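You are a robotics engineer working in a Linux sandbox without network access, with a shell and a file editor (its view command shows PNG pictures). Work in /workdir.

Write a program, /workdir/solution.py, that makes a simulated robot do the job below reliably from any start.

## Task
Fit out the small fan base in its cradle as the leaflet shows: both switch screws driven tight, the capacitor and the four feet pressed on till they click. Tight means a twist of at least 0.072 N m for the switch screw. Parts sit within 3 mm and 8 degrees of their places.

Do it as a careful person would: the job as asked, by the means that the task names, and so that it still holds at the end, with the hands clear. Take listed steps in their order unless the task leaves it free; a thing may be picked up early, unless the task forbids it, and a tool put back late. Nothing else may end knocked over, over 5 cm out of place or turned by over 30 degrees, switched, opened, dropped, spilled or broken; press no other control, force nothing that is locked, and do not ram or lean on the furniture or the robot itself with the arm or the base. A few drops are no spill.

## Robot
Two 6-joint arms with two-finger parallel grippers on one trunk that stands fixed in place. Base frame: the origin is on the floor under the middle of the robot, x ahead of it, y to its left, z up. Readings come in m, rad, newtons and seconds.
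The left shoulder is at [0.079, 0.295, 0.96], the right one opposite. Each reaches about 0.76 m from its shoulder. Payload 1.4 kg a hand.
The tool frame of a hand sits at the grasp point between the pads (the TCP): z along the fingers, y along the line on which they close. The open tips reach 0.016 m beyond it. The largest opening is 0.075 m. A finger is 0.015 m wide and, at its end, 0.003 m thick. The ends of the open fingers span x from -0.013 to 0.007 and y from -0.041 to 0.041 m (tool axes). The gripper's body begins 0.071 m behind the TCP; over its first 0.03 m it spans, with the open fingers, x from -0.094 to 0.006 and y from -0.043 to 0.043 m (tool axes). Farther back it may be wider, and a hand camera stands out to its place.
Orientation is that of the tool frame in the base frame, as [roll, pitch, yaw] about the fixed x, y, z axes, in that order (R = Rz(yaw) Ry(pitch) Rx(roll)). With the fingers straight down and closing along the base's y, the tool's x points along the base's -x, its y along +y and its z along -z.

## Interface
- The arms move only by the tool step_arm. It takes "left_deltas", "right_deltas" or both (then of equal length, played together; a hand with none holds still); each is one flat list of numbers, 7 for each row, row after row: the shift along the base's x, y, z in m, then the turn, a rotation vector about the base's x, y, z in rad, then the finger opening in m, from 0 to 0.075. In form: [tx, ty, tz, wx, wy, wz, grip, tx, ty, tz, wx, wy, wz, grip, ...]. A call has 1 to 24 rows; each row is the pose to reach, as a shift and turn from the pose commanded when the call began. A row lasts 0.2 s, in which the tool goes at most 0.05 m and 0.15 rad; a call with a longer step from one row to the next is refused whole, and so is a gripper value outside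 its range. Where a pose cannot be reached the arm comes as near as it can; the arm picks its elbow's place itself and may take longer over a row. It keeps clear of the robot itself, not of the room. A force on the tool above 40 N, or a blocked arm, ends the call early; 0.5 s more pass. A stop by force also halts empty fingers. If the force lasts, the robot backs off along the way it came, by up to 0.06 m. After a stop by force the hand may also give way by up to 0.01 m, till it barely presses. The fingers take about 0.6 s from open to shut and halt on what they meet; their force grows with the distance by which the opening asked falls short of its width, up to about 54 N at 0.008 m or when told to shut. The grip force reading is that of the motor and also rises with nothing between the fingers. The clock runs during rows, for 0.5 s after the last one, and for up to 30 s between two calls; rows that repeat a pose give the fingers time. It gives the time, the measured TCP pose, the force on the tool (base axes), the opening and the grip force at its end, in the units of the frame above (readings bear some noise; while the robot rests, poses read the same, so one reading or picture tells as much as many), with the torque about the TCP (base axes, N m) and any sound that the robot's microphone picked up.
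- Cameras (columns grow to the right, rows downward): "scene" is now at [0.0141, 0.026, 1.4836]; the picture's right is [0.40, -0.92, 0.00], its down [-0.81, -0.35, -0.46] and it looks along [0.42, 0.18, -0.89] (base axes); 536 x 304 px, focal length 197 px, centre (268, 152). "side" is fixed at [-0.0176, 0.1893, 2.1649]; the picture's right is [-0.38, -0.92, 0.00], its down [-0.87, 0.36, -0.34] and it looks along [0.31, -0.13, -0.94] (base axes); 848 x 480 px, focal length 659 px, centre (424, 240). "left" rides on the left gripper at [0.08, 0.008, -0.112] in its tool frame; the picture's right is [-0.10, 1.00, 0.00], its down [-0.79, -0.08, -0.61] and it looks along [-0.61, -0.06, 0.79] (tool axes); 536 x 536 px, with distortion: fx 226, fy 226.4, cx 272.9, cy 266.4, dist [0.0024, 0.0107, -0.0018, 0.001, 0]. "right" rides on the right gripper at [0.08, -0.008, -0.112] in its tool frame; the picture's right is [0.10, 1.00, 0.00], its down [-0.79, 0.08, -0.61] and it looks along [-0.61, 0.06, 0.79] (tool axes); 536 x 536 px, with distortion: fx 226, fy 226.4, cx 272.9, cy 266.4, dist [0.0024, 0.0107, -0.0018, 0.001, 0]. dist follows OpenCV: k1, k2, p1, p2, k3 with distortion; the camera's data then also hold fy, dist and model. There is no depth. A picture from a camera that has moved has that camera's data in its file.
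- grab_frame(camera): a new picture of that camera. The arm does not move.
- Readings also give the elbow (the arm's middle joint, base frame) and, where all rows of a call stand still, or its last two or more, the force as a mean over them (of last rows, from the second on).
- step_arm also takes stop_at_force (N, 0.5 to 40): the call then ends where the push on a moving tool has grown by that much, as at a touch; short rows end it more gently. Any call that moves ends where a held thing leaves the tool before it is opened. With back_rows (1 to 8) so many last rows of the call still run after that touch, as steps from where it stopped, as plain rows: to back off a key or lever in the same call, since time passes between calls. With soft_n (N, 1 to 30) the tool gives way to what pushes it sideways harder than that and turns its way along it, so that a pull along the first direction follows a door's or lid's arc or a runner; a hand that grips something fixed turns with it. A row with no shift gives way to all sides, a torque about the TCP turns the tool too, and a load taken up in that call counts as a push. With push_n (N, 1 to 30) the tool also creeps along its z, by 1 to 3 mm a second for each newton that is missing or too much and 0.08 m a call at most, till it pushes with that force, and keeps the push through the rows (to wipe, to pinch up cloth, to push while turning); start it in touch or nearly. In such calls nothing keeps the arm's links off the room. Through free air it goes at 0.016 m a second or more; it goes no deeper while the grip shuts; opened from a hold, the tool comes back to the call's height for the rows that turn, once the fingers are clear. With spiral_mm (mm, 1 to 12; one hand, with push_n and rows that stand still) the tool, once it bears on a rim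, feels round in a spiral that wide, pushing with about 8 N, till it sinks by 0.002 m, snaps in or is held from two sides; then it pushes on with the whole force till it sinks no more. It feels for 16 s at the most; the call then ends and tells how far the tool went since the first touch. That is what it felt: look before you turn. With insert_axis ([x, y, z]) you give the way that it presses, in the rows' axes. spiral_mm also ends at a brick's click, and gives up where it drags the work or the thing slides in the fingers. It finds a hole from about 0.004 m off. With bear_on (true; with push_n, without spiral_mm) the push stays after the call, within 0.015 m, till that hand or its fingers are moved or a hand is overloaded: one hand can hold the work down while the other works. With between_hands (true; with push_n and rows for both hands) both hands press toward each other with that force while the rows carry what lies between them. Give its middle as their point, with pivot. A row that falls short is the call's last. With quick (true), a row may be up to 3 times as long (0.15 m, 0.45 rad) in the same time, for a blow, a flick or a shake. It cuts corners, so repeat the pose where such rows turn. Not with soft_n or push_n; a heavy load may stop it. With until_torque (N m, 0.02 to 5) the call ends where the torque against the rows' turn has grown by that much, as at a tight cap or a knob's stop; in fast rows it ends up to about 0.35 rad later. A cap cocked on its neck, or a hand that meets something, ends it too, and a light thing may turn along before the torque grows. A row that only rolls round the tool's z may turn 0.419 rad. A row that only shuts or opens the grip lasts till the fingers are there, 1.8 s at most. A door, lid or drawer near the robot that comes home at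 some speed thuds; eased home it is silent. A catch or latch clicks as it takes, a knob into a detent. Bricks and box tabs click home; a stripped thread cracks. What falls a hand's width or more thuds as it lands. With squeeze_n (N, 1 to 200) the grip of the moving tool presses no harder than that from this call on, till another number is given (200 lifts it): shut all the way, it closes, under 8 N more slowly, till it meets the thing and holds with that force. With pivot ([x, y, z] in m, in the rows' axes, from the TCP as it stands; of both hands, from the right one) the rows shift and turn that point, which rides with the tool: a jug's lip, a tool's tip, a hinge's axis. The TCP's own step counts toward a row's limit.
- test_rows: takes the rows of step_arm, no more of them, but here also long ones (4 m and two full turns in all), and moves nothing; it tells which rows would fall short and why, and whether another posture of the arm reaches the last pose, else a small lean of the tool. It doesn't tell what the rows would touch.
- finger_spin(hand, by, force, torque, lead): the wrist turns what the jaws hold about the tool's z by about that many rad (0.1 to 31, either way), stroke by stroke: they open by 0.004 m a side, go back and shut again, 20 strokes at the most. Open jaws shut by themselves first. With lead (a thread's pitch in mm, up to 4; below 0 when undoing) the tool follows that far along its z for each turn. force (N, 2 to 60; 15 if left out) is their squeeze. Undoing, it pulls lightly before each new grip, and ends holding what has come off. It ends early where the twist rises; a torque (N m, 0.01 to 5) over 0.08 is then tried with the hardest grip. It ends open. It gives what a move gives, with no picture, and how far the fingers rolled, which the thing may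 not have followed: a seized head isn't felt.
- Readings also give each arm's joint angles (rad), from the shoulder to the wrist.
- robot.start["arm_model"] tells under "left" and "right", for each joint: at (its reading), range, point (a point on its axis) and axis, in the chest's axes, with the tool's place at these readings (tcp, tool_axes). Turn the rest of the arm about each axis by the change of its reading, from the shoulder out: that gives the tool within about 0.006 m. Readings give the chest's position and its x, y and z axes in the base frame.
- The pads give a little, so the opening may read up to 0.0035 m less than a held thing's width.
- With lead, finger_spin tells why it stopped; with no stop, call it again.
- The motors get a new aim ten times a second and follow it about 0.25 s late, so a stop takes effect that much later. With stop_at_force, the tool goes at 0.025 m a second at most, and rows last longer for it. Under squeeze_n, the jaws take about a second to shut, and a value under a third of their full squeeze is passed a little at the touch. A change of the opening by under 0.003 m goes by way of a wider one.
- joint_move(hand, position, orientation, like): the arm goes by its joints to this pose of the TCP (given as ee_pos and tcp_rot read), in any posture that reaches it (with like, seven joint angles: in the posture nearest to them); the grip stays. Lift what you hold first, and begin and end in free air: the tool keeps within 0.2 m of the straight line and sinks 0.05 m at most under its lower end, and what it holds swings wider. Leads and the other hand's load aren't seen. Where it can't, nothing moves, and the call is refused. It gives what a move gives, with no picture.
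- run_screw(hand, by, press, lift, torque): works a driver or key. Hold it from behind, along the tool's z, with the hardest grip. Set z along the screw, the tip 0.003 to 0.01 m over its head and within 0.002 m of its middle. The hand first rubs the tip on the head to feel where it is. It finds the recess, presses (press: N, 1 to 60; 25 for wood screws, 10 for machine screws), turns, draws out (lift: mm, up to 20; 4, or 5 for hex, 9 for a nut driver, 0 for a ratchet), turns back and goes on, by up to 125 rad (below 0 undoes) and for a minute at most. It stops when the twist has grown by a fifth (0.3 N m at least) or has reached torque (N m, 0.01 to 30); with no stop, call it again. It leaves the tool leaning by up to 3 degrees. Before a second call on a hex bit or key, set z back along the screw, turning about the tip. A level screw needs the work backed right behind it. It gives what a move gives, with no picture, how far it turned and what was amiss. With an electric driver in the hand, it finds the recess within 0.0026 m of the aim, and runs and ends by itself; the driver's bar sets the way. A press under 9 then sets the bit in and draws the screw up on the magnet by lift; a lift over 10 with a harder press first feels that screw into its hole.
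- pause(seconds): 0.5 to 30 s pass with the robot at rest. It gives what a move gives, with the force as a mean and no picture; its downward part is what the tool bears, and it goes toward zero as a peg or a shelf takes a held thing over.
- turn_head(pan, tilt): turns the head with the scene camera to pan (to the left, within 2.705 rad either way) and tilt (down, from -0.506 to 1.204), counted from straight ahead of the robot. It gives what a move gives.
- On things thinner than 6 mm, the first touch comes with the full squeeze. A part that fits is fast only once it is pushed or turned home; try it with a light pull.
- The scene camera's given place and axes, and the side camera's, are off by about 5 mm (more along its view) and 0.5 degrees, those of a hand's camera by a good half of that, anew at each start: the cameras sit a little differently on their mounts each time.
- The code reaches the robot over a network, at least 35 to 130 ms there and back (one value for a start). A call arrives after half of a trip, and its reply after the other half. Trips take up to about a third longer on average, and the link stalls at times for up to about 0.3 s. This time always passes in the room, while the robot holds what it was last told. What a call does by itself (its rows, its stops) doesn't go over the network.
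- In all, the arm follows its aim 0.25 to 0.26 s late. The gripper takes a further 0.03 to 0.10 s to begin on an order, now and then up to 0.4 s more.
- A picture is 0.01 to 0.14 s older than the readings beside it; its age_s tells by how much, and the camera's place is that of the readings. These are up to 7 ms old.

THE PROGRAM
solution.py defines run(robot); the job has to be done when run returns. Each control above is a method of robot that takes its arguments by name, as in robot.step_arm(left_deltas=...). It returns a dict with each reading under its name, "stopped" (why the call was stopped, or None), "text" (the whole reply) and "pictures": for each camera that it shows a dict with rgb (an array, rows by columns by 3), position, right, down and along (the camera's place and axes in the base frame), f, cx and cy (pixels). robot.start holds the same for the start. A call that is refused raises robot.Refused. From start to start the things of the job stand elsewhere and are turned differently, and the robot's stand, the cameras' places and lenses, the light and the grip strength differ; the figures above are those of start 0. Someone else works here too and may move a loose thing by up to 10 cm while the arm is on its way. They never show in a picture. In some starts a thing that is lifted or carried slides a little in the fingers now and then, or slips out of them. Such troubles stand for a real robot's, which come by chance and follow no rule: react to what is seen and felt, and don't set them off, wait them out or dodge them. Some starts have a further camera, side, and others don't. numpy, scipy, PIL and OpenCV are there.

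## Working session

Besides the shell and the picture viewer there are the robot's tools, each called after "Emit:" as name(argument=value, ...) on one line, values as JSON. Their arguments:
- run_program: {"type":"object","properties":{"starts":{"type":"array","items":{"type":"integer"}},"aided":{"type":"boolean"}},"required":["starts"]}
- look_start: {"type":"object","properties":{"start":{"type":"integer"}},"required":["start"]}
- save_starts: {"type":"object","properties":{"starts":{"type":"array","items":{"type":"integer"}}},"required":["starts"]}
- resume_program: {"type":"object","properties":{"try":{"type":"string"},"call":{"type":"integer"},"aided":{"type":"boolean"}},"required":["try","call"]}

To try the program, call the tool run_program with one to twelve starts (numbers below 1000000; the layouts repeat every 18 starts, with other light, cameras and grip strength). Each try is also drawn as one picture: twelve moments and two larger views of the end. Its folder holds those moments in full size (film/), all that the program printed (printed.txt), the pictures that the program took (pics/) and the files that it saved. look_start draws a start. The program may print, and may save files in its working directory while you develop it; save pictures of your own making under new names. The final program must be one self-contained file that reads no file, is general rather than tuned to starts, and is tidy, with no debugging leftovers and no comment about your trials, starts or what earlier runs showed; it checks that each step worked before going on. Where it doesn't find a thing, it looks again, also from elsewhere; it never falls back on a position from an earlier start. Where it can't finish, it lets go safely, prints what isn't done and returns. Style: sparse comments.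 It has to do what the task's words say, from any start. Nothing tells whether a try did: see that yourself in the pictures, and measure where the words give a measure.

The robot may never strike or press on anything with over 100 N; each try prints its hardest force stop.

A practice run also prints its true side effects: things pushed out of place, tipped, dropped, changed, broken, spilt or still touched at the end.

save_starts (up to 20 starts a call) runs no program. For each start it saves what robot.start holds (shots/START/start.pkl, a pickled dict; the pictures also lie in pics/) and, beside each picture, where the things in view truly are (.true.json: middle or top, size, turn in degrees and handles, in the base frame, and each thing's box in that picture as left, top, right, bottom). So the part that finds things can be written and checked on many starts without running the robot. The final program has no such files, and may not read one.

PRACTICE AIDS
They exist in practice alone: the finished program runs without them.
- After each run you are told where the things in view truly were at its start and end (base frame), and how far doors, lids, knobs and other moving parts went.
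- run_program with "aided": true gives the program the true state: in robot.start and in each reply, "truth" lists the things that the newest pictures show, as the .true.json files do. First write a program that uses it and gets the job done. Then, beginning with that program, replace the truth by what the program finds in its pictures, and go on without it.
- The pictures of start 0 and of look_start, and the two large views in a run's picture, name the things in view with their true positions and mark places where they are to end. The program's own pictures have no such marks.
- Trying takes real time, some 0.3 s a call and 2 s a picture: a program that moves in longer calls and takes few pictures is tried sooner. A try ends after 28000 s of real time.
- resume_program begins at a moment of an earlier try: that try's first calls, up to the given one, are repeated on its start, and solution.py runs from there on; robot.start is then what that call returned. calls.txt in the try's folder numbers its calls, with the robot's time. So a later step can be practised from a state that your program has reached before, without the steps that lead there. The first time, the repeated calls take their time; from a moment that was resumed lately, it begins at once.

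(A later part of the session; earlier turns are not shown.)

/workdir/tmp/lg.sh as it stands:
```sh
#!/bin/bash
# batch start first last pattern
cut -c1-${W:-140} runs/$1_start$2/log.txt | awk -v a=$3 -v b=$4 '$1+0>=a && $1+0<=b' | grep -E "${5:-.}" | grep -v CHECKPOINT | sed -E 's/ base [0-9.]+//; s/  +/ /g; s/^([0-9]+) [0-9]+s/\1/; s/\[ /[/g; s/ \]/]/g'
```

Emit:
run_program(starts=[138,139,140,141,142,143,144,148,150,151,153,154], aided=true)

```text
start 138: the program ran to its end; ended at 2508 s after 2199 calls; force stops 0; side effects: none; picture: runs/035_start138/film.png
truly, at the start (base frame, m): red piano key middle [0.341, 0.121, 0.753], turned -25.0 degrees; white piano key middle [0.374, 0.232, 0.753], turned 110.0 degrees; yellow piano key middle [0.344, -0.152, 0.753], turned -21.0 degrees; blue piano key middle [0.624, 0.162, 0.753], turned -13.0 degrees; piano switch middle [0.386, 0.021, 0.751], turned -91.0 degrees; ballast weight middle [0.303, -0.007, 0.749], turned -41.0 degrees; terminal block middle [0.402, -0.236, 0.747], turned 46.0 degrees; cord grommet middle [0.415, 0.29, 0.748], turned -42.0 degrees; vented base plate middle [0.534, 0.401, 0.755], turned -87.0 degrees; switch screw middle [0.279, -0.055, 0.748], turned 32.0 degrees; switch screw middle [0.583, -0.062, 0.748], turned 84.0 degrees; run capacitor middle [0.34, -0.255, 0.753], turned 47.0 degrees; push-in foot middle [0.411, -0.086, 0.752], turned -68.0 degrees; push-in foot middle [0.572, -0.264, 0.752], turned -98.0 degrees; push-in foot middle [0.489, -0.24, 0.752], turned 87.0 degrees; push-in foot middle [0.377, 0.172, 0.752], turned -165.0 degrees
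truly, at the end (base frame, m): red piano key middle [0.481, 0.124, 0.78], turned -90.0 degrees; white piano key middle [0.481, 0.102, 0.78], turned 90.0 degrees; yellow piano key middle [0.481, 0.079, 0.78], turned -90.0 degrees; blue piano key middle [0.481, 0.057, 0.78], turned -90.0 degrees; piano switch middle [0.481, 0.09, 0.804], turned -90.0 degrees; ballast weight middle [0.533, 0.146, 0.788], turned 90.0 degrees; terminal block middle [0.521, 0.098, 0.786], turned 90.0 degrees; cord grommet middle [0.589, 0.091, 0.809], turned -89.0 degrees; vented base plate middle [0.515, 0.09, 0.823], turned 90.0 degrees; switch screw middle [0.481, 0.151, 0.792], turned 1.0 degrees; switch screw middle [0.481, 0.029, 0.792], turned 101.0 degrees; run capacitor middle [0.533, 0.044, 0.792], turned 90.0 degrees; push-in foot middle [0.571, 0.172, 0.82], turned -156.0 degrees; push-in foot middle [0.46, 0.009, 0.82], turned -68.0 degrees; push-in foot middle [0.459, 0.171, 0.82], turned 107.0 degrees; push-in foot middle [0.572, 0.01, 0.82], turned 150.0 degrees
All parts are fitted.
calls 2199 pics 901 t 2507.7 cpu 178 MB 231

start 139: the program ran to its end; ended at 3957 s after 3975 calls; force stops 0; side effects: none; picture: runs/035_start139/film.png
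truly, at the start (base frame, m): red piano key middle [0.465, 0.442, 0.753], turned -52.0 degrees; white piano key middle [0.483, 0.17, 0.753], turned 56.0 degrees; yellow piano key middle [0.713, 0.278, 0.753], turned -75.0 degrees; blue piano key middle [0.547, 0.276, 0.753], turned -44.0 degrees; piano switch middle [0.474, 0.062, 0.751], turned -86.0 degrees; ballast weight middle [0.721, -0.022, 0.749], turned -72.0 degrees; terminal block middle [0.443, -0.116, 0.747], turned 3.0 degrees; cord grommet middle [0.466, 0.382, 0.748], turned 26.0 degrees; vented base plate middle [0.608, 0.396, 0.758], turned 9.0 degrees; switch screw middle [0.533, -0.201, 0.748], turned -90.0 degrees; run capacitor middle [0.381, 0.169, 0.753], turned 45.0 degrees; push-in foot middle [0.491, 0.256, 0.752], turned 46.0 degrees; push-in foot middle [0.667, -0.014, 0.752], turned -26.0 degrees; push-in foot middle [0.453, -0.156, 0.752], turned -151.0 degrees; push-in foot middle [0.405, 0.019, 0.752], turned -19.0 degrees; fuse base middle [0.47, -0.405, 0.753], turned -92.0 degrees
truly, at the end (base frame, m): red piano key middle [0.581, 0.174, 0.78], turned -90.0 degrees; white piano key middle [0.58, 0.152, 0.78], turned 90.0 degrees; yellow piano key middle [0.581, 0.129, 0.78], turned -90.0 degrees; blue piano key middle [0.58, 0.108, 0.78], turned -90.0 degrees; piano switch middle [0.58, 0.14, 0.804], turned -90.0 degrees; ballast weight middle [0.702, -0.074, 0.749], turned -36.0 degrees; terminal block middle [0.443, -0.116, 0.747], turned 3.0 degrees; vented base plate middle [0.608, 0.396, 0.758], turned 9.0 degrees; switch screw middle [0.722, 0.093, 0.748], turned -166.0 degrees; switch screw middle [0.58, 0.079, 0.797], turned 29.0 degrees; run capacitor middle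 [0.381, 0.169, 0.753], turned 45.0 degrees; push-in foot middle [0.491, 0.256, 0.752], turned 46.0 degrees; push-in foot middle [0.667, -0.014, 0.752], turned -26.0 degrees; push-in foot middle [0.453, -0.156, 0.752], turned -151.0 degrees; push-in foot middle [0.405, 0.019, 0.752], turned -19.0 degrees; rocker switch middle [0.47, -0.468, 0.755], turned -95.0 degrees
Stopped: the job takes too long
Not done: fit the screw, fit the capacitor, fit the terminal, fit the weight, fit the grommet, fit the plate, fit the foot, fit the foot, fit the foot, fit the foot, tighten a screw, tighten a screw
calls 3975 pics 1926 t 3957.3 cpu 337 MB 340

start 140: the program ran to its end; ended at 2021 s after 1736 calls; force stops 0; side effects: none; picture: runs/035_start140/film.png
truly, at the start (base frame, m): red piano key middle [0.579, 0.264, 0.753], turned -154.0 degrees; white piano key middle [0.355, 0.165, 0.753], turned -29.0 degrees; yellow piano key middle [0.324, 0.299, 0.753], turned -48.0 degrees; blue piano key middle [0.308, 0.142, 0.753], turned 40.0 degrees; piano switch middle [0.337, 0.039, 0.751], turned -71.0 degrees; ballast weight middle [0.546, -0.032, 0.749], turned 27.0 degrees; terminal block middle [0.337, -0.217, 0.747], turned -63.0 degrees; cord grommet middle [0.264, 0.268, 0.748], turned 54.0 degrees; vented base plate middle [0.496, 0.376, 0.758], turned 0.0 degrees; switch screw middle [0.239, 0.006, 0.748], turned -137.0 degrees; switch screw middle [0.276, 0.049, 0.748], turned -97.0 degrees; run capacitor middle [0.311, -0.13, 0.753], turned 42.0 degrees; push-in foot middle [0.568, 0.202, 0.752], turned -160.0 degrees; push-in foot middle [0.537, -0.086, 0.752], turned 88.0 degrees; push-in foot middle [0.251, 0.163, 0.752],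 turned -59.0 degrees; push-in foot middle [0.411, 0.004, 0.752], turned 154.0 degrees
truly, at the end (base frame, m): red piano key middle [0.431, 0.173, 0.78], turned 90.0 degrees; white piano key middle [0.431, 0.151, 0.78], turned 90.0 degrees; yellow piano key middle [0.431, 0.129, 0.78], turned -90.0 degrees; blue piano key middle [0.431, 0.107, 0.78], turned 90.0 degrees; piano switch middle [0.431, 0.14, 0.804], turned -90.0 degrees; ballast weight middle [0.483, 0.194, 0.788], turned 90.0 degrees; terminal block middle [0.471, 0.148, 0.786], turned -90.0 degrees; cord grommet middle [0.538, 0.14, 0.809], turned 90.0 degrees; vented base plate middle [0.465, 0.139, 0.823], turned -90.0 degrees; push-in foot middle [0.409, 0.221, 0.82], turned -159.0 degrees; push-in foot middle [0.409, 0.059, 0.82], turned -106.0 degrees; push-in foot middle [0.521, 0.22, 0.82], turned -87.0 degrees; push-in foot middle [0.521, 0.058, 0.82], turned 125.0 degrees; motor rotor middle [0.34, 0.67, 0.805], turned -90.0 degrees; rocker switch middle [0.32, -0.468, 0.755], turned -95.0 degrees; rotor block middle [0.34, 0.67, 0.758], turned -90.0 degrees
All parts are fitted.
calls 1736 pics 685 t 2020.8 cpu 154 MB 247

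start 141: the program ran to its end; ended at 2881 s after 2321 calls; force stops 0; side effects: none; picture: runs/035_start141/film.png
truly, at the start (base frame, m): red piano key middle [0.396, 0.071, 0.753], turned -163.0 degrees; white piano key middle [0.389, 0.308, 0.753], turned 48.0 degrees; yellow piano key middle [0.397, -0.015, 0.753], turned 110.0 degrees; blue piano key middle [0.38, 0.368, 0.753], turned -143.0 degrees; piano switch middle [0.401, 0.154, 0.751], turned -20.0 degrees; ballast weight middle [0.685, 0.12, 0.749], turned -80.0 degrees; terminal block middle [0.428, -0.097, 0.747], turned -90.0 degrees; cord grommet middle [0.449, 0.323, 0.748], turned -32.0 degrees; vented base plate middle [0.589, 0.382, 0.758], turned 171.0 degrees; switch screw middle [0.495, -0.193, 0.748], turned -154.0 degrees; switch screw middle [0.344, -0.045, 0.748], turned 35.0 degrees; run capacitor middle [0.396, -0.186, 0.753], turned 15.0 degrees; push-in foot middle [0.654, -0.07, 0.752], turned -162.0 degrees; push-in foot middle [0.543, -0.205, 0.752], turned -117.0 degrees; push-in foot middle [0.438, 0.071, 0.752], turned -132.0 degrees; push-in foot middle [0.61, -0.025, 0.752], turned -28.0 degrees
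truly, at the end (base frame, m): red piano key middle [0.531, 0.174, 0.78], turned -90.0 degrees; white piano key middle [0.531, 0.152, 0.78], turned 90.0 degrees; yellow piano key middle [0.531, 0.13, 0.78], turned -90.0 degrees; blue piano key middle [0.531, 0.108, 0.78], turned -90.0 degrees; piano switch middle [0.531, 0.141, 0.804], turned 90.0 degrees; ballast weight middle [0.582, 0.196, 0.788], turned -90.0 degrees; terminal block middle [0.57, 0.149, 0.786], turned -90.0 degrees; cord grommet middle [0.639, 0.141, 0.809], turned -89.0 degrees; vented base plate middle [0.565, 0.141, 0.823], turned 90.0 degrees; switch screw middle [0.531, 0.202, 0.792], turned 79.0 degrees; run capacitor middle [0.583, 0.094, 0.792], turned 90.0 degrees; push-in foot middle [0.621, 0.06, 0.82], turned -162.0 degrees; push-in foot middle [0.509, 0.06, 0.82], turned -87.0 degrees; push-in foot middle [0.509, 0.222, 0.82], turned 62.0 degrees; push-in foot middle [0.621, 0.222, 0.82], turned 18.0 degrees; motor rotor middle [0.44, 0.67, 0.805], turned -90.0 degrees
All parts are fitted.
calls 2321 pics 948 t 2881.0 cpu 170 MB 237

start 142: the program ran to its end; ended at 2825 s after 2387 calls; force stops 0; side effects: none; picture: runs/035_start142/film.png
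truly, at the start (base frame, m): red piano key middle [0.623, -0.05, 0.753], turned 161.0 degrees; white piano key middle [0.395, 0.244, 0.753], turned 128.0 degrees; yellow piano key middle [0.408, -0.12, 0.753], turned -40.0 degrees; blue piano key middle [0.329, 0.243, 0.753], turned 7.0 degrees; piano switch middle [0.368, -0.017, 0.751], turned 98.0 degrees; ballast weight middle [0.593, -0.16, 0.749], turned 0.0 degrees; terminal block middle [0.399, -0.217, 0.747], turned 90.0 degrees; cord grommet middle [0.444, 0.185, 0.748], turned 42.0 degrees; vented base plate middle [0.533, 0.35, 0.755], turned 82.0 degrees; switch screw middle [0.297, 0.08, 0.748], turned -16.0 degrees; run capacitor middle [0.299, 0.004, 0.753], turned -117.0 degrees; push-in foot middle [0.313, -0.08, 0.752], turned -96.0 degrees; push-in foot middle [0.401, -0.295, 0.752], turned 150.0 degrees; push-in foot middle [0.338, -0.334, 0.752], turned -114.0 degrees; push-in foot middle [0.569, -0.097, 0.752], turned 73.0 degrees; parts block middle [0.48, -0.185, 0.75], turned -90.0 degrees
truly, at the end (base frame, m): red piano key middle [0.48, 0.073, 0.78], turned 90.0 degrees; white piano key middle [0.48, 0.051, 0.78], turned 90.0 degrees; yellow piano key middle [0.48, 0.029, 0.78], turned -90.0 degrees; blue piano key middle [0.48, 0.007, 0.78], turned 90.0 degrees; piano switch middle [0.48, 0.04, 0.804], turned 90.0 degrees; ballast weight middle [0.532, 0.095, 0.788], turned -90.0 degrees; terminal block middle [0.52, 0.048, 0.786], turned 90.0 degrees; cord grommet middle [0.588, 0.04, 0.809], turned 90.0 degrees; vented base plate middle [0.514, 0.04, 0.823], turned -90.0 degrees; run capacitor middle [0.532, -0.007, 0.792], turned -90.0 degrees; push-in foot middle [0.57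, 0.121, 0.82], turned 70.0 degrees; push-in foot middle [0.57, -0.041, 0.82], turned 88.0 degrees; push-in foot middle [0.458, -0.041, 0.82], turned 170.0 degrees; push-in foot middle [0.45, 0.121, 0.832], turned 91.0 degrees; motor rotor middle [0.39, 0.57, 0.805], turned -90.0 degrees; black bearing cap middle [0.305, 0.58, 0.745], turned -93.0 degrees
Not done: tighten a screw, make the foot click, put back the driver
calls 2387 pics 968 t 2824.5 cpu 198 MB 240

start 143: the program ran to its end; ended at 2637 s after 2144 calls; force stops 0; side effects: none; picture: runs/035_start143/film.png
truly, at the start (base frame, m): red piano key middle [0.414, 0.36, 0.753], turned 26.0 degrees; white piano key middle [0.421, 0.065, 0.753], turned -130.0 degrees; yellow piano key middle [0.466, 0.303, 0.753], turned -177.0 degrees; blue piano key middle [0.351, 0.14, 0.753], turned -55.0 degrees; piano switch middle [0.395, -0.063, 0.751], turned 82.0 degrees; ballast weight middle [0.646, -0.154, 0.749], turned -179.0 degrees; terminal block middle [0.596, -0.114, 0.747], turned 98.0 degrees; cord grommet middle [0.419, 0.167, 0.748], turned 84.0 degrees; vented base plate middle [0.602, 0.277, 0.758], turned 66.0 degrees; switch screw middle [0.435, 0.166, 0.748], turned 65.0 degrees; switch screw middle [0.475, -0.087, 0.743], turned -170.0 degrees; run capacitor middle [0.568, -0.296, 0.753], turned 141.0 degrees; push-in foot middle [0.449, -0.156, 0.752], turned 12.0 degrees; push-in foot middle [0.448, -0.117, 0.752], turned -171.0 degrees; push-in foot middle [0.45, -0.26, 0.752], turned -140.0 degrees; push-in foot middle [0.378, -0.285, 0.752], turned 160.0 degrees
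truly, at the end (base frame, m): red piano key middle [0.53, 0.073, 0.78], turned 90.0 degrees; white piano key middle [0.53, 0.051, 0.78], turned 90.0 degrees; yellow piano key middle [0.53, 0.029, 0.78], turned -90.0 degrees; blue piano key middle [0.53, 0.007, 0.78], turned 90.0 degrees; piano switch middle [0.53, 0.04, 0.804], turned 90.0 degrees; ballast weight middle [0.582, 0.095, 0.788], turned -90.0 degrees; terminal block middle [0.57, 0.048, 0.786], turned 89.0 degrees; cord grommet middle [0.638, 0.04, 0.809], turned 89.0 degrees; vented base plate middle [0.564, 0.04, 0.823], turned -90.0 degrees; run capacitor middle [0.582, -0.007, 0.792], turned 89.0 degrees; push-in foot middle [0.62, 0.121, 0.821], turned 41.0 degrees; push-in foot middle [0.508, 0.121, 0.82], turned 68.0 degrees; push-in foot middle [0.508, -0.041, 0.82], turned -109.0 degrees; push-in foot middle [0.62, -0.041, 0.82], turned -94.0 degrees; motor rotor middle [0.44, 0.57, 0.805], turned -90.0 degrees; black bearing cap middle [0.355, 0.58, 0.745], turned -93.0 degrees
All parts are fitted.
calls 2144 pics 860 t 2637.1 cpu 185 MB 230

start 144: the program ran to its end; ended at 2398 s after 2018 calls; force stops 0; side effects: none; picture: runs/035_start144/film.png
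truly, at the start (base frame, m): red piano key middle [0.424, 0.286, 0.753], turned 80.0 degrees; white piano key middle [0.444, 0.329, 0.753], turned -173.0 degrees; yellow piano key middle [0.444, -0.006, 0.753], turned 131.0 degrees; blue piano key middle [0.397, 0.219, 0.753], turned 142.0 degrees; piano switch middle [0.426, 0.114, 0.751], turned -81.0 degrees; ballast weight middle [0.42, -0.194, 0.749], turned -70.0 degrees; terminal block middle [0.381, -0.061, 0.747], turned 44.0 degrees; cord grommet middle [0.408, 0.442, 0.748], turned 180.0 degrees; vented base plate middle [0.572, 0.422, 0.758], turned -69.0 degrees; switch screw middle [0.642, 0.002, 0.748], turned -19.0 degrees; run capacitor middle [0.36, 0.036, 0.753], turned -83.0 degrees; push-in foot middle [0.652, -0.081, 0.752], turned 26.0 degrees; push-in foot middle [0.405, -0.14, 0.752], turned 92.0 degrees; push-in foot middle [0.445, -0.14, 0.752], turned 106.0 degrees; push-in foot middle [0.45, -0.088, 0.752], turned 71.0 degrees; rocker switch middle [0.42, -0.468, 0.755], turned -95.0 degrees
truly, at the end (base frame, m): red piano key middle [0.53, 0.173, 0.78], turned 90.0 degrees; white piano key middle [0.53, 0.151, 0.78], turned -90.0 degrees; yellow piano key middle [0.53, 0.129, 0.78], turned -90.0 degrees; blue piano key middle [0.53, 0.106, 0.78], turned -90.0 degrees; piano switch middle [0.53, 0.14, 0.804], turned 90.0 degrees; ballast weight middle [0.582, 0.195, 0.788], turned -90.0 degrees; terminal block middle [0.57, 0.148, 0.786], turned 90.0 degrees; cord grommet middle [0.638, 0.14, 0.809], turned 89.0 degrees; vented base plate middle [0.565, 0.14, 0.823], turned -90.0 degrees; run capacitor middle [0.583, 0.093, 0.792], turned -90.0 degrees; push-in foot middle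 [0.509, 0.059, 0.82], turned 10.0 degrees; push-in foot middle [0.62, 0.221, 0.821], turned 106.0 degrees; push-in foot middle [0.621, 0.059, 0.82], turned 92.0 degrees; push-in foot middle [0.508, 0.221, 0.82], turned 118.0 degrees; motor rotor middle [0.44, 0.67, 0.805], turned -90.0 degrees; brass thumb nut middle [0.405, 0.575, 0.745], turned -95.0 degrees
All parts are fitted.
calls 2018 pics 805 t 2398.3 cpu 135 MB 229

start 148: the program ran to its end; ended at 1403 s after 1151 calls; force stops 0; side effects: none; picture: runs/035_start148/film.png
truly, at the start (base frame, m): red piano key middle [0.646, 0.252, 0.753], turned 4.0 degrees; white piano key middle [0.42, 0.396, 0.753], turned -124.0 degrees; yellow piano key middle [0.631, 0.076, 0.753], turned 22.0 degrees; blue piano key middle [0.296, 0.191, 0.753], turned -41.0 degrees; piano switch middle [0.392, 0.127, 0.751], turned 84.0 degrees; ballast weight middle [0.561, -0.06, 0.749], turned -170.0 degrees; terminal block middle [0.361, -0.157, 0.747], turned -112.0 degrees; cord grommet middle [0.315, 0.372, 0.748], turned -44.0 degrees; vented base plate middle [0.553, 0.364, 0.758], turned 1.0 degrees; switch screw middle [0.388, -0.224, 0.748], turned -117.0 degrees; switch screw middle [0.313, -0.138, 0.748], turned 140.0 degrees; run capacitor middle [0.389, -0.071, 0.753], turned -11.0 degrees; push-in foot middle [0.385, -0.016, 0.752], turned -21.0 degrees; push-in foot middle [0.305, 0.071, 0.752], turned 106.0 degrees; push-in foot middle [0.595, 0.007, 0.752], turned -16.0 degrees; push-in foot middle [0.635, 0.016, 0.752], turned 102.0 degrees
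truly, at the end (base frame, m): red piano key middle [0.48, 0.174, 0.78], turned -90.0 degrees; white piano key middle [0.48, 0.152, 0.78], turned -90.0 degrees; yellow piano key middle [0.481, 0.13, 0.78], turned -90.0 degrees; blue piano key middle [0.48, 0.108, 0.78], turned 90.0 degrees; piano switch middle [0.48, 0.14, 0.804], turned -90.0 degrees; ballast weight middle [0.532, 0.195, 0.788], turned 90.0 degrees; terminal block middle [0.52, 0.149, 0.786], turned -90.0 degrees; cord grommet middle [0.588, 0.141, 0.809], turned -90.0 degrees; vented base plate middle [0.514, 0.14, 0.823], turned -90.0 degrees; switch screw middle [0.48, 0.079, 0.797], turned -104.0 degrees; run capacitor middle [0.532, 0.093, 0.792], turned 90.0 degrees; push-in foot middle [0.458, 0.221, 0.82], turned 172.0 degrees; push-in foot middle [0.57, 0.221, 0.82], turned 150.0 degrees; push-in foot middle [0.458, 0.059, 0.82], turned -17.0 degrees; push-in foot middle [0.57, 0.059, 0.82], turned 101.0 degrees; motor rotor middle [0.39, 0.67, 0.805], turned -90.0 degrees
Not done: tighten a screw, tighten a screw, put back the driver
calls 1151 pics 486 t 1402.9 cpu 136 MB 220

start 150: the program ran to its end; ended at 2866 s after 2452 calls; force stops 0; side effects: none; picture: runs/035_start150/film.png
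truly, at the start (base frame, m): red piano key middle [0.33, 0.33, 0.753], turned 94.0 degrees; white piano key middle [0.387, 0.284, 0.753], turned 12.0 degrees; yellow piano key middle [0.395, -0.018, 0.753], turned -93.0 degrees; blue piano key middle [0.621, 0.332, 0.753], turned 20.0 degrees; piano switch middle [0.369, 0.44, 0.751], turned 83.0 degrees; ballast weight middle [0.402, -0.11, 0.749], turned -96.0 degrees; terminal block middle [0.482, -0.132, 0.747], turned -21.0 degrees; cord grommet middle [0.392, 0.214, 0.748], turned 76.0 degrees; vented base plate middle [0.554, 0.496, 0.755], turned 95.0 degrees; switch screw middle [0.542, -0.064, 0.748], turned 177.0 degrees; run capacitor middle [0.331, -0.047, 0.753], turned 36.0 degrees; push-in foot middle [0.296, 0.275, 0.752], turned -99.0 degrees; push-in foot middle [0.328, -0.197, 0.752], turned -99.0 degrees; push-in foot middle [0.367, 0.142, 0.752], turned 110.0 degrees; push-in foot middle [0.556, 0.029, 0.752], turned -19.0 degrees; small fan base middle [0.515, 0.19, 0.787], turned -90.0 degrees
truly, at the end (base frame, m): red piano key middle [0.48, 0.223, 0.78], turned -90.0 degrees; white piano key middle [0.481, 0.201, 0.78], turned -90.0 degrees; yellow piano key middle [0.48, 0.179, 0.78], turned -90.0 degrees; blue piano key middle [0.48, 0.157, 0.78], turned -90.0 degrees; piano switch middle [0.48, 0.19, 0.804], turned -90.0 degrees; ballast weight middle [0.532, 0.245, 0.788], turned -90.0 degrees; terminal block middle [0.52, 0.197, 0.786], turned -90.0 degrees; cord grommet middle [0.588, 0.19, 0.809], turned -90.0 degrees; vented base plate middle [0.514, 0.189, 0.823], turned -90.0 degrees; run capacitor middle [0.532, 0.143, 0.792], turned 90.0 degrees; push-in foot middle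 [0.57, 0.109, 0.82], turned 67.0 degrees; push-in foot middle [0.458, 0.271, 0.82], turned -172.0 degrees; push-in foot middle [0.458, 0.109, 0.82], turned -167.0 degrees; brass thumb nut middle [0.355, 0.625, 0.745], turned -95.0 degrees; motor rotor middle [0.39, 0.72, 0.805], turned -90.0 degrees; brass thumb nut middle [0.41, 0.625, 0.745], turned -94.0 degrees
All parts are fitted.
calls 2452 pics 1014 t 2866.3 cpu 188 MB 231

start 151: the program ran to its end; ended at 2932 s after 2523 calls; force stops 0; side effects: none; picture: runs/035_start151/film.png
truly, at the start (base frame, m): red piano key middle [0.48, 0.19, 0.753], turned 59.0 degrees; white piano key middle [0.496, 0.32, 0.753], turned 17.0 degrees; yellow piano key middle [0.405, 0.006, 0.753], turned -47.0 degrees; blue piano key middle [0.406, 0.376, 0.753], turned -66.0 degrees; piano switch middle [0.457, 0.027, 0.751], turned -84.0 degrees; ballast weight middle [0.692, -0.054, 0.749], turned -2.0 degrees; terminal block middle [0.511, -0.066, 0.747], turned 55.0 degrees; cord grommet middle [0.433, 0.176, 0.748], turned -18.0 degrees; vented base plate middle [0.633, 0.397, 0.758], turned -104.0 degrees; switch screw middle [0.38, 0.117, 0.748], turned -125.0 degrees; switch screw middle [0.397, -0.04, 0.748], turned -150.0 degrees; run capacitor middle [0.472, -0.219, 0.753], turned 81.0 degrees; push-in foot middle [0.456, -0.082, 0.752], turned -31.0 degrees; push-in foot middle [0.739, -0.009, 0.752], turned 105.0 degrees; push-in foot middle [0.684, -0.013, 0.748], turned 56.0 degrees; push-in foot middle [0.683, -0.175, 0.75], turned 119.0 degrees
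truly, at the end (base frame, m): red piano key middle [0.58, 0.173, 0.78], turned -90.0 degrees; white piano key middle [0.58, 0.151, 0.78], turned 90.0 degrees; yellow piano key middle [0.58, 0.129, 0.78], turned -90.0 degrees; blue piano key middle [0.58, 0.107, 0.78], turned 90.0 degrees; piano switch middle [0.58, 0.14, 0.804], turned 90.0 degrees; ballast weight middle [0.632, 0.195, 0.788], turned 90.0 degrees; terminal block middle [0.62, 0.147, 0.786], turned 90.0 degrees; cord grommet middle [0.688, 0.14, 0.809], turned 91.0 degrees; vented base plate middle [0.615, 0.141, 0.823], turned -90.0 degrees; run capacitor middle [0.632, 0.093, 0.792], turned 90.0 degrees; push-in foot middle [0.558, 0.221, 0.82], turned 15.0 degrees; push-in foot middle [0.67, 0.221, 0.82], turned -32.0 degrees; push-in foot middle [0.558, 0.059, 0.82], turned -59.0 degrees; push-in foot middle [0.67, 0.059, 0.82], turned -161.0 degrees; black bearing cap middle [0.405, 0.68, 0.745], turned -93.0 degrees; brass thumb nut middle [0.455, 0.575, 0.745], turned -95.0 degrees
All parts are fitted.
calls 2523 pics 1012 t 2932.2 cpu 207 MB 252

start 153: the program ran to its end; ended at 2666 s after 2374 calls; force stops 0; side effects: none; picture: runs/035_start153/film.png
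truly, at the start (base frame, m): red piano key middle [0.372, 0.319, 0.753], turned 9.0 degrees; white piano key middle [0.242, 0.302, 0.753], turned -16.0 degrees; yellow piano key middle [0.326, 0.398, 0.753], turned 47.0 degrees; blue piano key middle [0.21, 0.444, 0.753], turned 174.0 degrees; piano switch middle [0.28, 0.371, 0.751], turned -52.0 degrees; ballast weight middle [0.555, 0.428, 0.749], turned -49.0 degrees; terminal block middle [0.512, 0.459, 0.747], turned 48.0 degrees; cord grommet middle [0.137, 0.526, 0.748], turned 132.0 degrees; vented base plate middle [0.174, 0.73, 0.756], turned 16.0 degrees; switch screw middle [0.395, 0.263, 0.748], turned 43.0 degrees; run capacitor middle [0.412, 0.174, 0.753], turned -153.0 degrees; push-in foot middle [0.337, 0.237, 0.752], turned -106.0 degrees; push-in foot middle [0.507, 0.112, 0.752], turned 114.0 degrees; push-in foot middle [0.569, 0.482, 0.752], turned -174.0 degrees; push-in foot middle [0.606, 0.313, 0.752], turned 177.0 degrees; plate rest middle [0.219, 0.665, 0.746], turned -45.0 degrees
truly, at the end (base frame, m): red piano key middle [0.323, 0.497, 0.78], turned -45.0 degrees; white piano key middle [0.339, 0.482, 0.78], turned -45.0 degrees; yellow piano key middle [0.355, 0.467, 0.78], turned 135.0 degrees; blue piano key middle [0.37, 0.451, 0.78], turned 135.0 degrees; piano switch middle [0.346, 0.474, 0.804], turned -45.0 degrees; ballast weight middle [0.344, 0.549, 0.788], turned -45.0 degrees; terminal block middle [0.369, 0.508, 0.786], turned 135.0 degrees; cord grommet middle [0.423, 0.55, 0.809], turned -45.0 degrees; vented base plate middle [0.154, 0.614, 0.748], turned -159.0 degrees; switch screw middle [0.39, 0.431, 0.792], turned -26.0 degrees; switch screw middle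 [0.304, 0.517, 0.792], turned -6.0 degrees; run capacitor middle [0.417, 0.478, 0.792], turned -45.0 degrees; push-in foot middle [0.353, 0.595, 0.82], turned 75.0 degrees; push-in foot middle [0.468, 0.481, 0.82], turned 160.0 degrees; push-in foot middle [0.274, 0.516, 0.82], turned -82.0 degrees; push-in foot middle [0.389, 0.402, 0.82], turned -168.0 degrees
Not done: fit the plate
calls 2374 pics 998 t 2665.8 cpu 167 MB 237

start 154: the program ran to its end; ended at 3919 s after 3030 calls; force stops 0; side effects: none; picture: runs/035_start154/film.png
truly, at the start (base frame, m): red piano key middle [0.513, 0.042, 0.753], turned 90.0 degrees; white piano key middle [0.514, 0.319, 0.753], turned -73.0 degrees; yellow piano key middle [0.436, -0.188, 0.753], turned 143.0 degrees; blue piano key middle [0.418, 0.291, 0.753], turned 11.0 degrees; piano switch middle [0.465, 0.025, 0.751], turned -94.0 degrees; ballast weight middle [0.68, -0.083, 0.749], turned 120.0 degrees; terminal block middle [0.497, -0.079, 0.747], turned -141.0 degrees; cord grommet middle [0.459, 0.241, 0.748], turned 0.0 degrees; vented base plate middle [0.656, 0.363, 0.758], turned -77.0 degrees; switch screw middle [0.389, -0.209, 0.748], turned -66.0 degrees; switch screw middle [0.49, -0.131, 0.748], turned 28.0 degrees; run capacitor middle [0.406, 0.024, 0.753], turned 88.0 degrees; push-in foot middle [0.554, -0.04, 0.752], turned 137.0 degrees; push-in foot middle [0.489, -0.181, 0.752], turned 176.0 degrees; push-in foot middle [0.418, -0.088, 0.752], turned -146.0 degrees; push-in foot middle [0.571, -0.242, 0.752], turned 107.0 degrees
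truly, at the end (base frame, m): red piano key middle [0.581, 0.123, 0.78], turned 90.0 degrees; white piano key middle [0.581, 0.101, 0.78], turned -90.0 degrees; yellow piano key middle [0.581, 0.079, 0.78], turned -90.0 degrees; blue piano key middle [0.581, 0.057, 0.78], turned 90.0 degrees; piano switch middle [0.581, 0.09, 0.804], turned -90.0 degrees; ballast weight middle [0.633, 0.145, 0.788], turned 90.0 degrees; terminal block middle [0.621, 0.098, 0.786], turned -90.0 degrees; cord grommet middle [0.688, 0.09, 0.809], turned 90.0 degrees; vented base plate middle [0.615, 0.09, 0.823], turned -90.0 degrees; run capacitor middle [0.633, 0.043, 0.792], turned 90.0 degrees; push-in foot middle [0.459, -0.202, 0.752], turned 28.0 degrees; push-in foot middle [0.671, 0.171, 0.82], turned -139.0 degrees; push-in foot middle [0.559, 0.171, 0.82], turned 124.0 degrees; push-in foot middle [0.571, -0.242, 0.752], turned 107.0 degrees; black bearing cap middle [0.405, 0.63, 0.745], turned -93.0 degrees; motor rotor middle [0.49, 0.62, 0.805], turned -90.0 degrees
Stopped: the job takes too long
Not done: fit the foot, fit the foot
calls 3030 pics 1122 t 3919.4 cpu 503 MB 248
```

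```bash
cd /workdir; for s in 138 139 140 141 142 143 144 148 150 151 153 154; do echo "== $s: $(grep -E "EXC|GIVEN|DROPPED|MISHAP|TIGHT|PATCH|!!" runs/035_start$s/log.txt | grep -v snap | sed -E 's/^([0-9]+) [0-9]+s +/\1 /' | cut -c1-60 | head -12 | tr '\n' ';')"; done; W=200 tmp/lg.sh 035 148 0 9999 "search|EXC|PATCH" | grep -E "driver|EXC" | cut -c1-150 | uniq -f1 | head -8
```

```text
== 138: 1005 TIGHT 26 down 5.3;1537 TIGHT 25 down 5.3;
== 139: 78 PATCH driver [ 155. -274.   71.] -93.0 1 had [];2982 EXC the red key does not go in;3801 EXC the screw is out of reach;3801 EXC the screw is out of reach;3801 EXC the screw is out of reach;3801 EXC the screw is out of reach;3801 GIVEN UP;3928 EXC the driver is not to be found;3958 EXC the driver is not to be found;3972 EXC Traceback (most recent call last):;
== 140: 808 TIGHT 25 down 6.1;1267 TIGHT 25 down 7.1;
== 141: 315 DROPPED;316 !! step_arm stopped in row 1 (left hand): the held thing;1205 TIGHT 24 down 4.7;1683 TIGHT 25 down 4.9;
== 142: 1154 TIGHT 25 down 5.5;1810 MISHAP the driver is not gripped;1821 MISHAP the driver is not gripped;1825 EXC the driver is out of reach;1833 EXC the driver is out of reach;1851 EXC the driver is out of reach;1866 EXC the driver is out of reach;1866 GIVEN UP;
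== 143: 965 TIGHT 25 down 4.9;1441 TIGHT 26 down 5.0;1586 !! step_arm heard: thud | stopped in row 11 (right hand;1586 DROPPED;1960 !! step_arm heard: pop;
== 144: 989 TIGHT 25 down 4.6;1532 TIGHT 25 down 5.0;1826 !! step_arm heard: pop;
== 148: 510 EXC the tool block is not to be found;543 !! step_arm heard: thud;563 MISHAP the driver is not gripped;576 MISHAP the driver is not gripped;620 EXC the driver is not to be found;631 EXC py", line 3254, in persist;636 EXC py", line 3254, in persist;636 GIVEN UP;
== 150: 1305 TIGHT 25 down 5.4;1786 TIGHT 25 down 4.9;
== 151: 65 PATCH foot [  69. -153.    8.] 56.0 58 had [(array([ 123.;1125 TIGHT 24 down 6.3;1645 TIGHT 25 down 5.5;
== 153: 881 TIGHT 25 down 6.4;1395 TIGHT 25 down 7.5;1809 EXC the driver does not go into its stand;2181 EXC there is no place to lay down the plate;2181 EXC there is no place to lay down the plate;2181 EXC there is no place to lay down the plate;2181 EXC there is no place to lay down the plate;2181 GIVEN UP;2184 !! step_arm heard: thud;
== 154: 54 PATCH foot [ -61. -130.   12.] 137.0 180 had [(array([-12;990 TIGHT 25 down 5.0;1648 TIGHT 32 down 5.0;2304 EXC the foot does not go in;2527 EXC the foot does not go in;2736 EXC the foot does not go in;2983 EXC the foot does not go in;2983 GIVEN UP;3028 EXC Traceback (most recent call last):;
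43 search [('blue key', 0, 7.2), ('yellow key', 0, 6.7), ('screw', 0, 6.6), ('red key', 0, 4.8), ('screw', 0, 4.8), ('driver', 0, 3.7)] missing []
45 search [('blue key', 0, 7.2), ('yellow key', 0, 6.7), ('screw', 0, 6.6), ('screw', 0, 4.8), ('driver', 0, 3.7)] missing []
48 search [('blue key', 0, 7.2), ('yellow key', 0, 6.7), ('screw', 0, 6.6), ('driver', 0, 3.7)] missing []
510 EXC the tool block is not to be found
576 search [] missing ['driver']
578 search [('tool block', 0, 6.5)] missing ['driver']
580 search [('tool block', 0, 8.7)] missing ['driver']
593 search [] missing ['driver']
```

```bash
cd /workdir; W=210 tmp/lg.sh 035 148 440 640 | grep -v "search \[\] missing \['driver'\]" | cut -c1-175 | uniq -f1 | head -42; grep -A12 "^631.*EXC" runs/035_start148/log.txt | tail -5 | cut -c1-150; ls runs/035_start148/dbg_05* | tr '\n' ' ' | sed 's/runs.035_start148.dbg_//g'
```

```text
447 take screw right q2 2.31 slack 24 room 12 off 1.0 n 2 [-0.8 -0.2 -0.4 6.7 0.9 -5.3] gap 7.7 of 9.0 share 0.78
449 gauge share 0.81 n 42 [0.3 0. 0.2 2.1 -0.8 -1.2]
465 feel [-11.1 -1. -19.8] xyz [3.3 -1.2 6.6] TRUE [-10, 14, 7] tilt 1
467 feel [-11. -1.1 -19.7] xyz [3.3 -1.2 6.6] TRUE [-10, 14, 7] tilt 1
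477 aim 0.7 n 4 q2 0.93 [1.4 1. 11.5] aside [0. 0.]
479 dip [16. 11.8 3.1] xyz [-0.05 0.33 0.07] TRUE [-13, 16, 0] tilt 0
479 IN screw attempt 0
483 check screw share 0.86 n 36 [-0. -0. 0.6 2.7 -9.2 0.] TRUE [-12, 16, 0] tilt 0
483 STEP 9
483 STEP 10
483 direct left 63.0 0.1 [-35.4 -45.4]
488 block share 0.95 n 235 [1.7 0.9 0.]
488 sight share 0.80 n 85 lean [143.4 -48.8] tip z 745.0 [([0.596, -0.139, 0.811], -90.0, 1)]
490 block share 0.98 n 249 [0.9 -5.4 -0.6]
490 sight share 0.71 n 97 lean [130. -64.] tip z 744.5 [([0.596, -0.139, 0.811], -90.0, 1)]
492 block share 0.98 n 244 [1.9 -1.6 0.4]
492 sight share 0.70 n 102 lean [124.2 -63.4] tip z 745.4 [([0.596, -0.139, 0.811], -90.0, 1)]
494 block share 0.97 n 245 [0.57 -0.58 0.19]
494 sight share 0.70 n 102 lean [124.3 -63.5] tip z 745.5 [([0.596, -0.139, 0.811], -90.0, 1)]
496 block share 1.00 n 244 [2. -1.5 -0.]
496 sight share 0.72 n 102 lean [125.4 -63.6] tip z 745.4 [([0.596, -0.139, 0.811], -90.0, 1)]
498 block share 0.98 n 247 [0.1 0.27 -0.29]
498 sight share 0.74 n 102 lean [126.2 -64.8] tip z 745.3 [([0.596, -0.139, 0.811], -90.0, 1)]
500 block share 0.98 n 245 [1.9 -1.8 1.4]
500 sight share 0.73 n 100 lean [128.5 -65.2] tip z 746.4 [([0.596, -0.139, 0.811], -90.0, 1)]
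502 block share 0.51 n 245 [0.88 -0.53 0.76]
502 sight share 0.50 n 98 lean [122.7 -65.9] tip z 747.1 [([0.596, -0.139, 0.811], -90.0, 1)]
504 block share 0.95 n 244 [3.8 -3. 1.]
504 sight share 0.72 n 100 lean [124.5 -64.4] tip z 749.4 [([0.596, -0.139, 0.811], -90.0, 1)]
505 take driver left off 14.1 gap 22.2 [([0.596, -0.14, 0.811], -90.0, 1)]
506 block share 0.98 n 245 [0.8 -0.7 1.4]
508 in hand share 0.58 [-0. -0.6 0. -3.1 -0.1 -0.] grip [8.7 0. 19.6 0. 107.1 0.] [([0.59, -0.135, 0.859], -90.0, 1)]
510 block share 0.27 n 259 [0.4 7.3 -0.]
510 search [] missing []
510 EXC the tool block is not to be found
510 relay [-56. -81. 76.8] left 48.0 0.1
521 point 0.9 n 3 q2 2.37 [0.7 -0.6 4.3]
524 depth [2.1 -1.9 -1.6] [([0.455, 0.062, 0.882], -83.0, 10)]
530 point 0.7 n 2 q2 2.36 [1.6 -1.4 5.6]
533 depth [4.8 -2.8 -7.9] [([0.458, 0.06, 0.875], -83.0, 10)]
535 depth [1.5 -1.6 -16.2] [([0.457, 0.062, 0.868], -83.0, 12)]
537 depth [3.2 -1.2 -20.5] [([0.458, 0.062, 0.864], -83.0, 13)]
  File "solution.py", line 2972, in take
    if bench.face(arm, show[4], 0.22, spin=spin, slant=0.8) and self.sight(stand.look(bench, arm), stand, True):
                                                                ~~~~~~~~~~^^^^^^^^^^^^^^^^^^^^^^^^^^^^^^^^^^^^^
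  File "solution.py", line 2916, in sight
    hinge = pose(None, EZ * (top[2] - driver.T[2, 3]))
0500_0.jpg 0502_0.jpg 0504_0.jpg 0506_0.jpg 0508_0.jpg 0510_0.jpg 0546_0.jpg 0548_0.jpg 0550_0.jpg 0552_0.jpg 0554_0.jpg 0556_0.jpg 0558_0.jpg 0560_0.jpg 0565_0.jpg 0567_0.jpg 0569_0.jpg 0571_0.jpg 0573_0.jpg 
```

```bash
cd /workdir; ls; wc -l src/*.py; cat build.sh; ls runs | tail -15
```

```text
bak
build.sh
pics
resume.sh
runs
shots
solution.py
src
src_v1
start0
tmp
   285 src/arm.py
    31 src/devarm.py
   131 src/devlog.py
   535 src/find.py
    55 src/hand.py
   611 src/handle.py
    75 src/job.py
   139 src/kin.py
    88 src/kinds.py
   124 src/parts.py
   214 src/plan.py
   202 src/rake.py
   487 src/screw.py
   160 src/see.py
   107 src/shape.py
   270 src/world.py
  3514 total
#!/bin/bash
cd /workdir; cat src/{kin,shape,see,parts,hand,kinds,arm,world}.py src/{find,plan,handle,rake,screw,job}.py "$@" > solution.py; python -c "import ast;ast.parse(open('solution.py').read())"
034_start135
034_start136
034_start137
035_start138
035_start139
035_start140
035_start141
035_start142
035_start143
035_start144
035_start148
035_start150
035_start151
035_start153
035_start154
```

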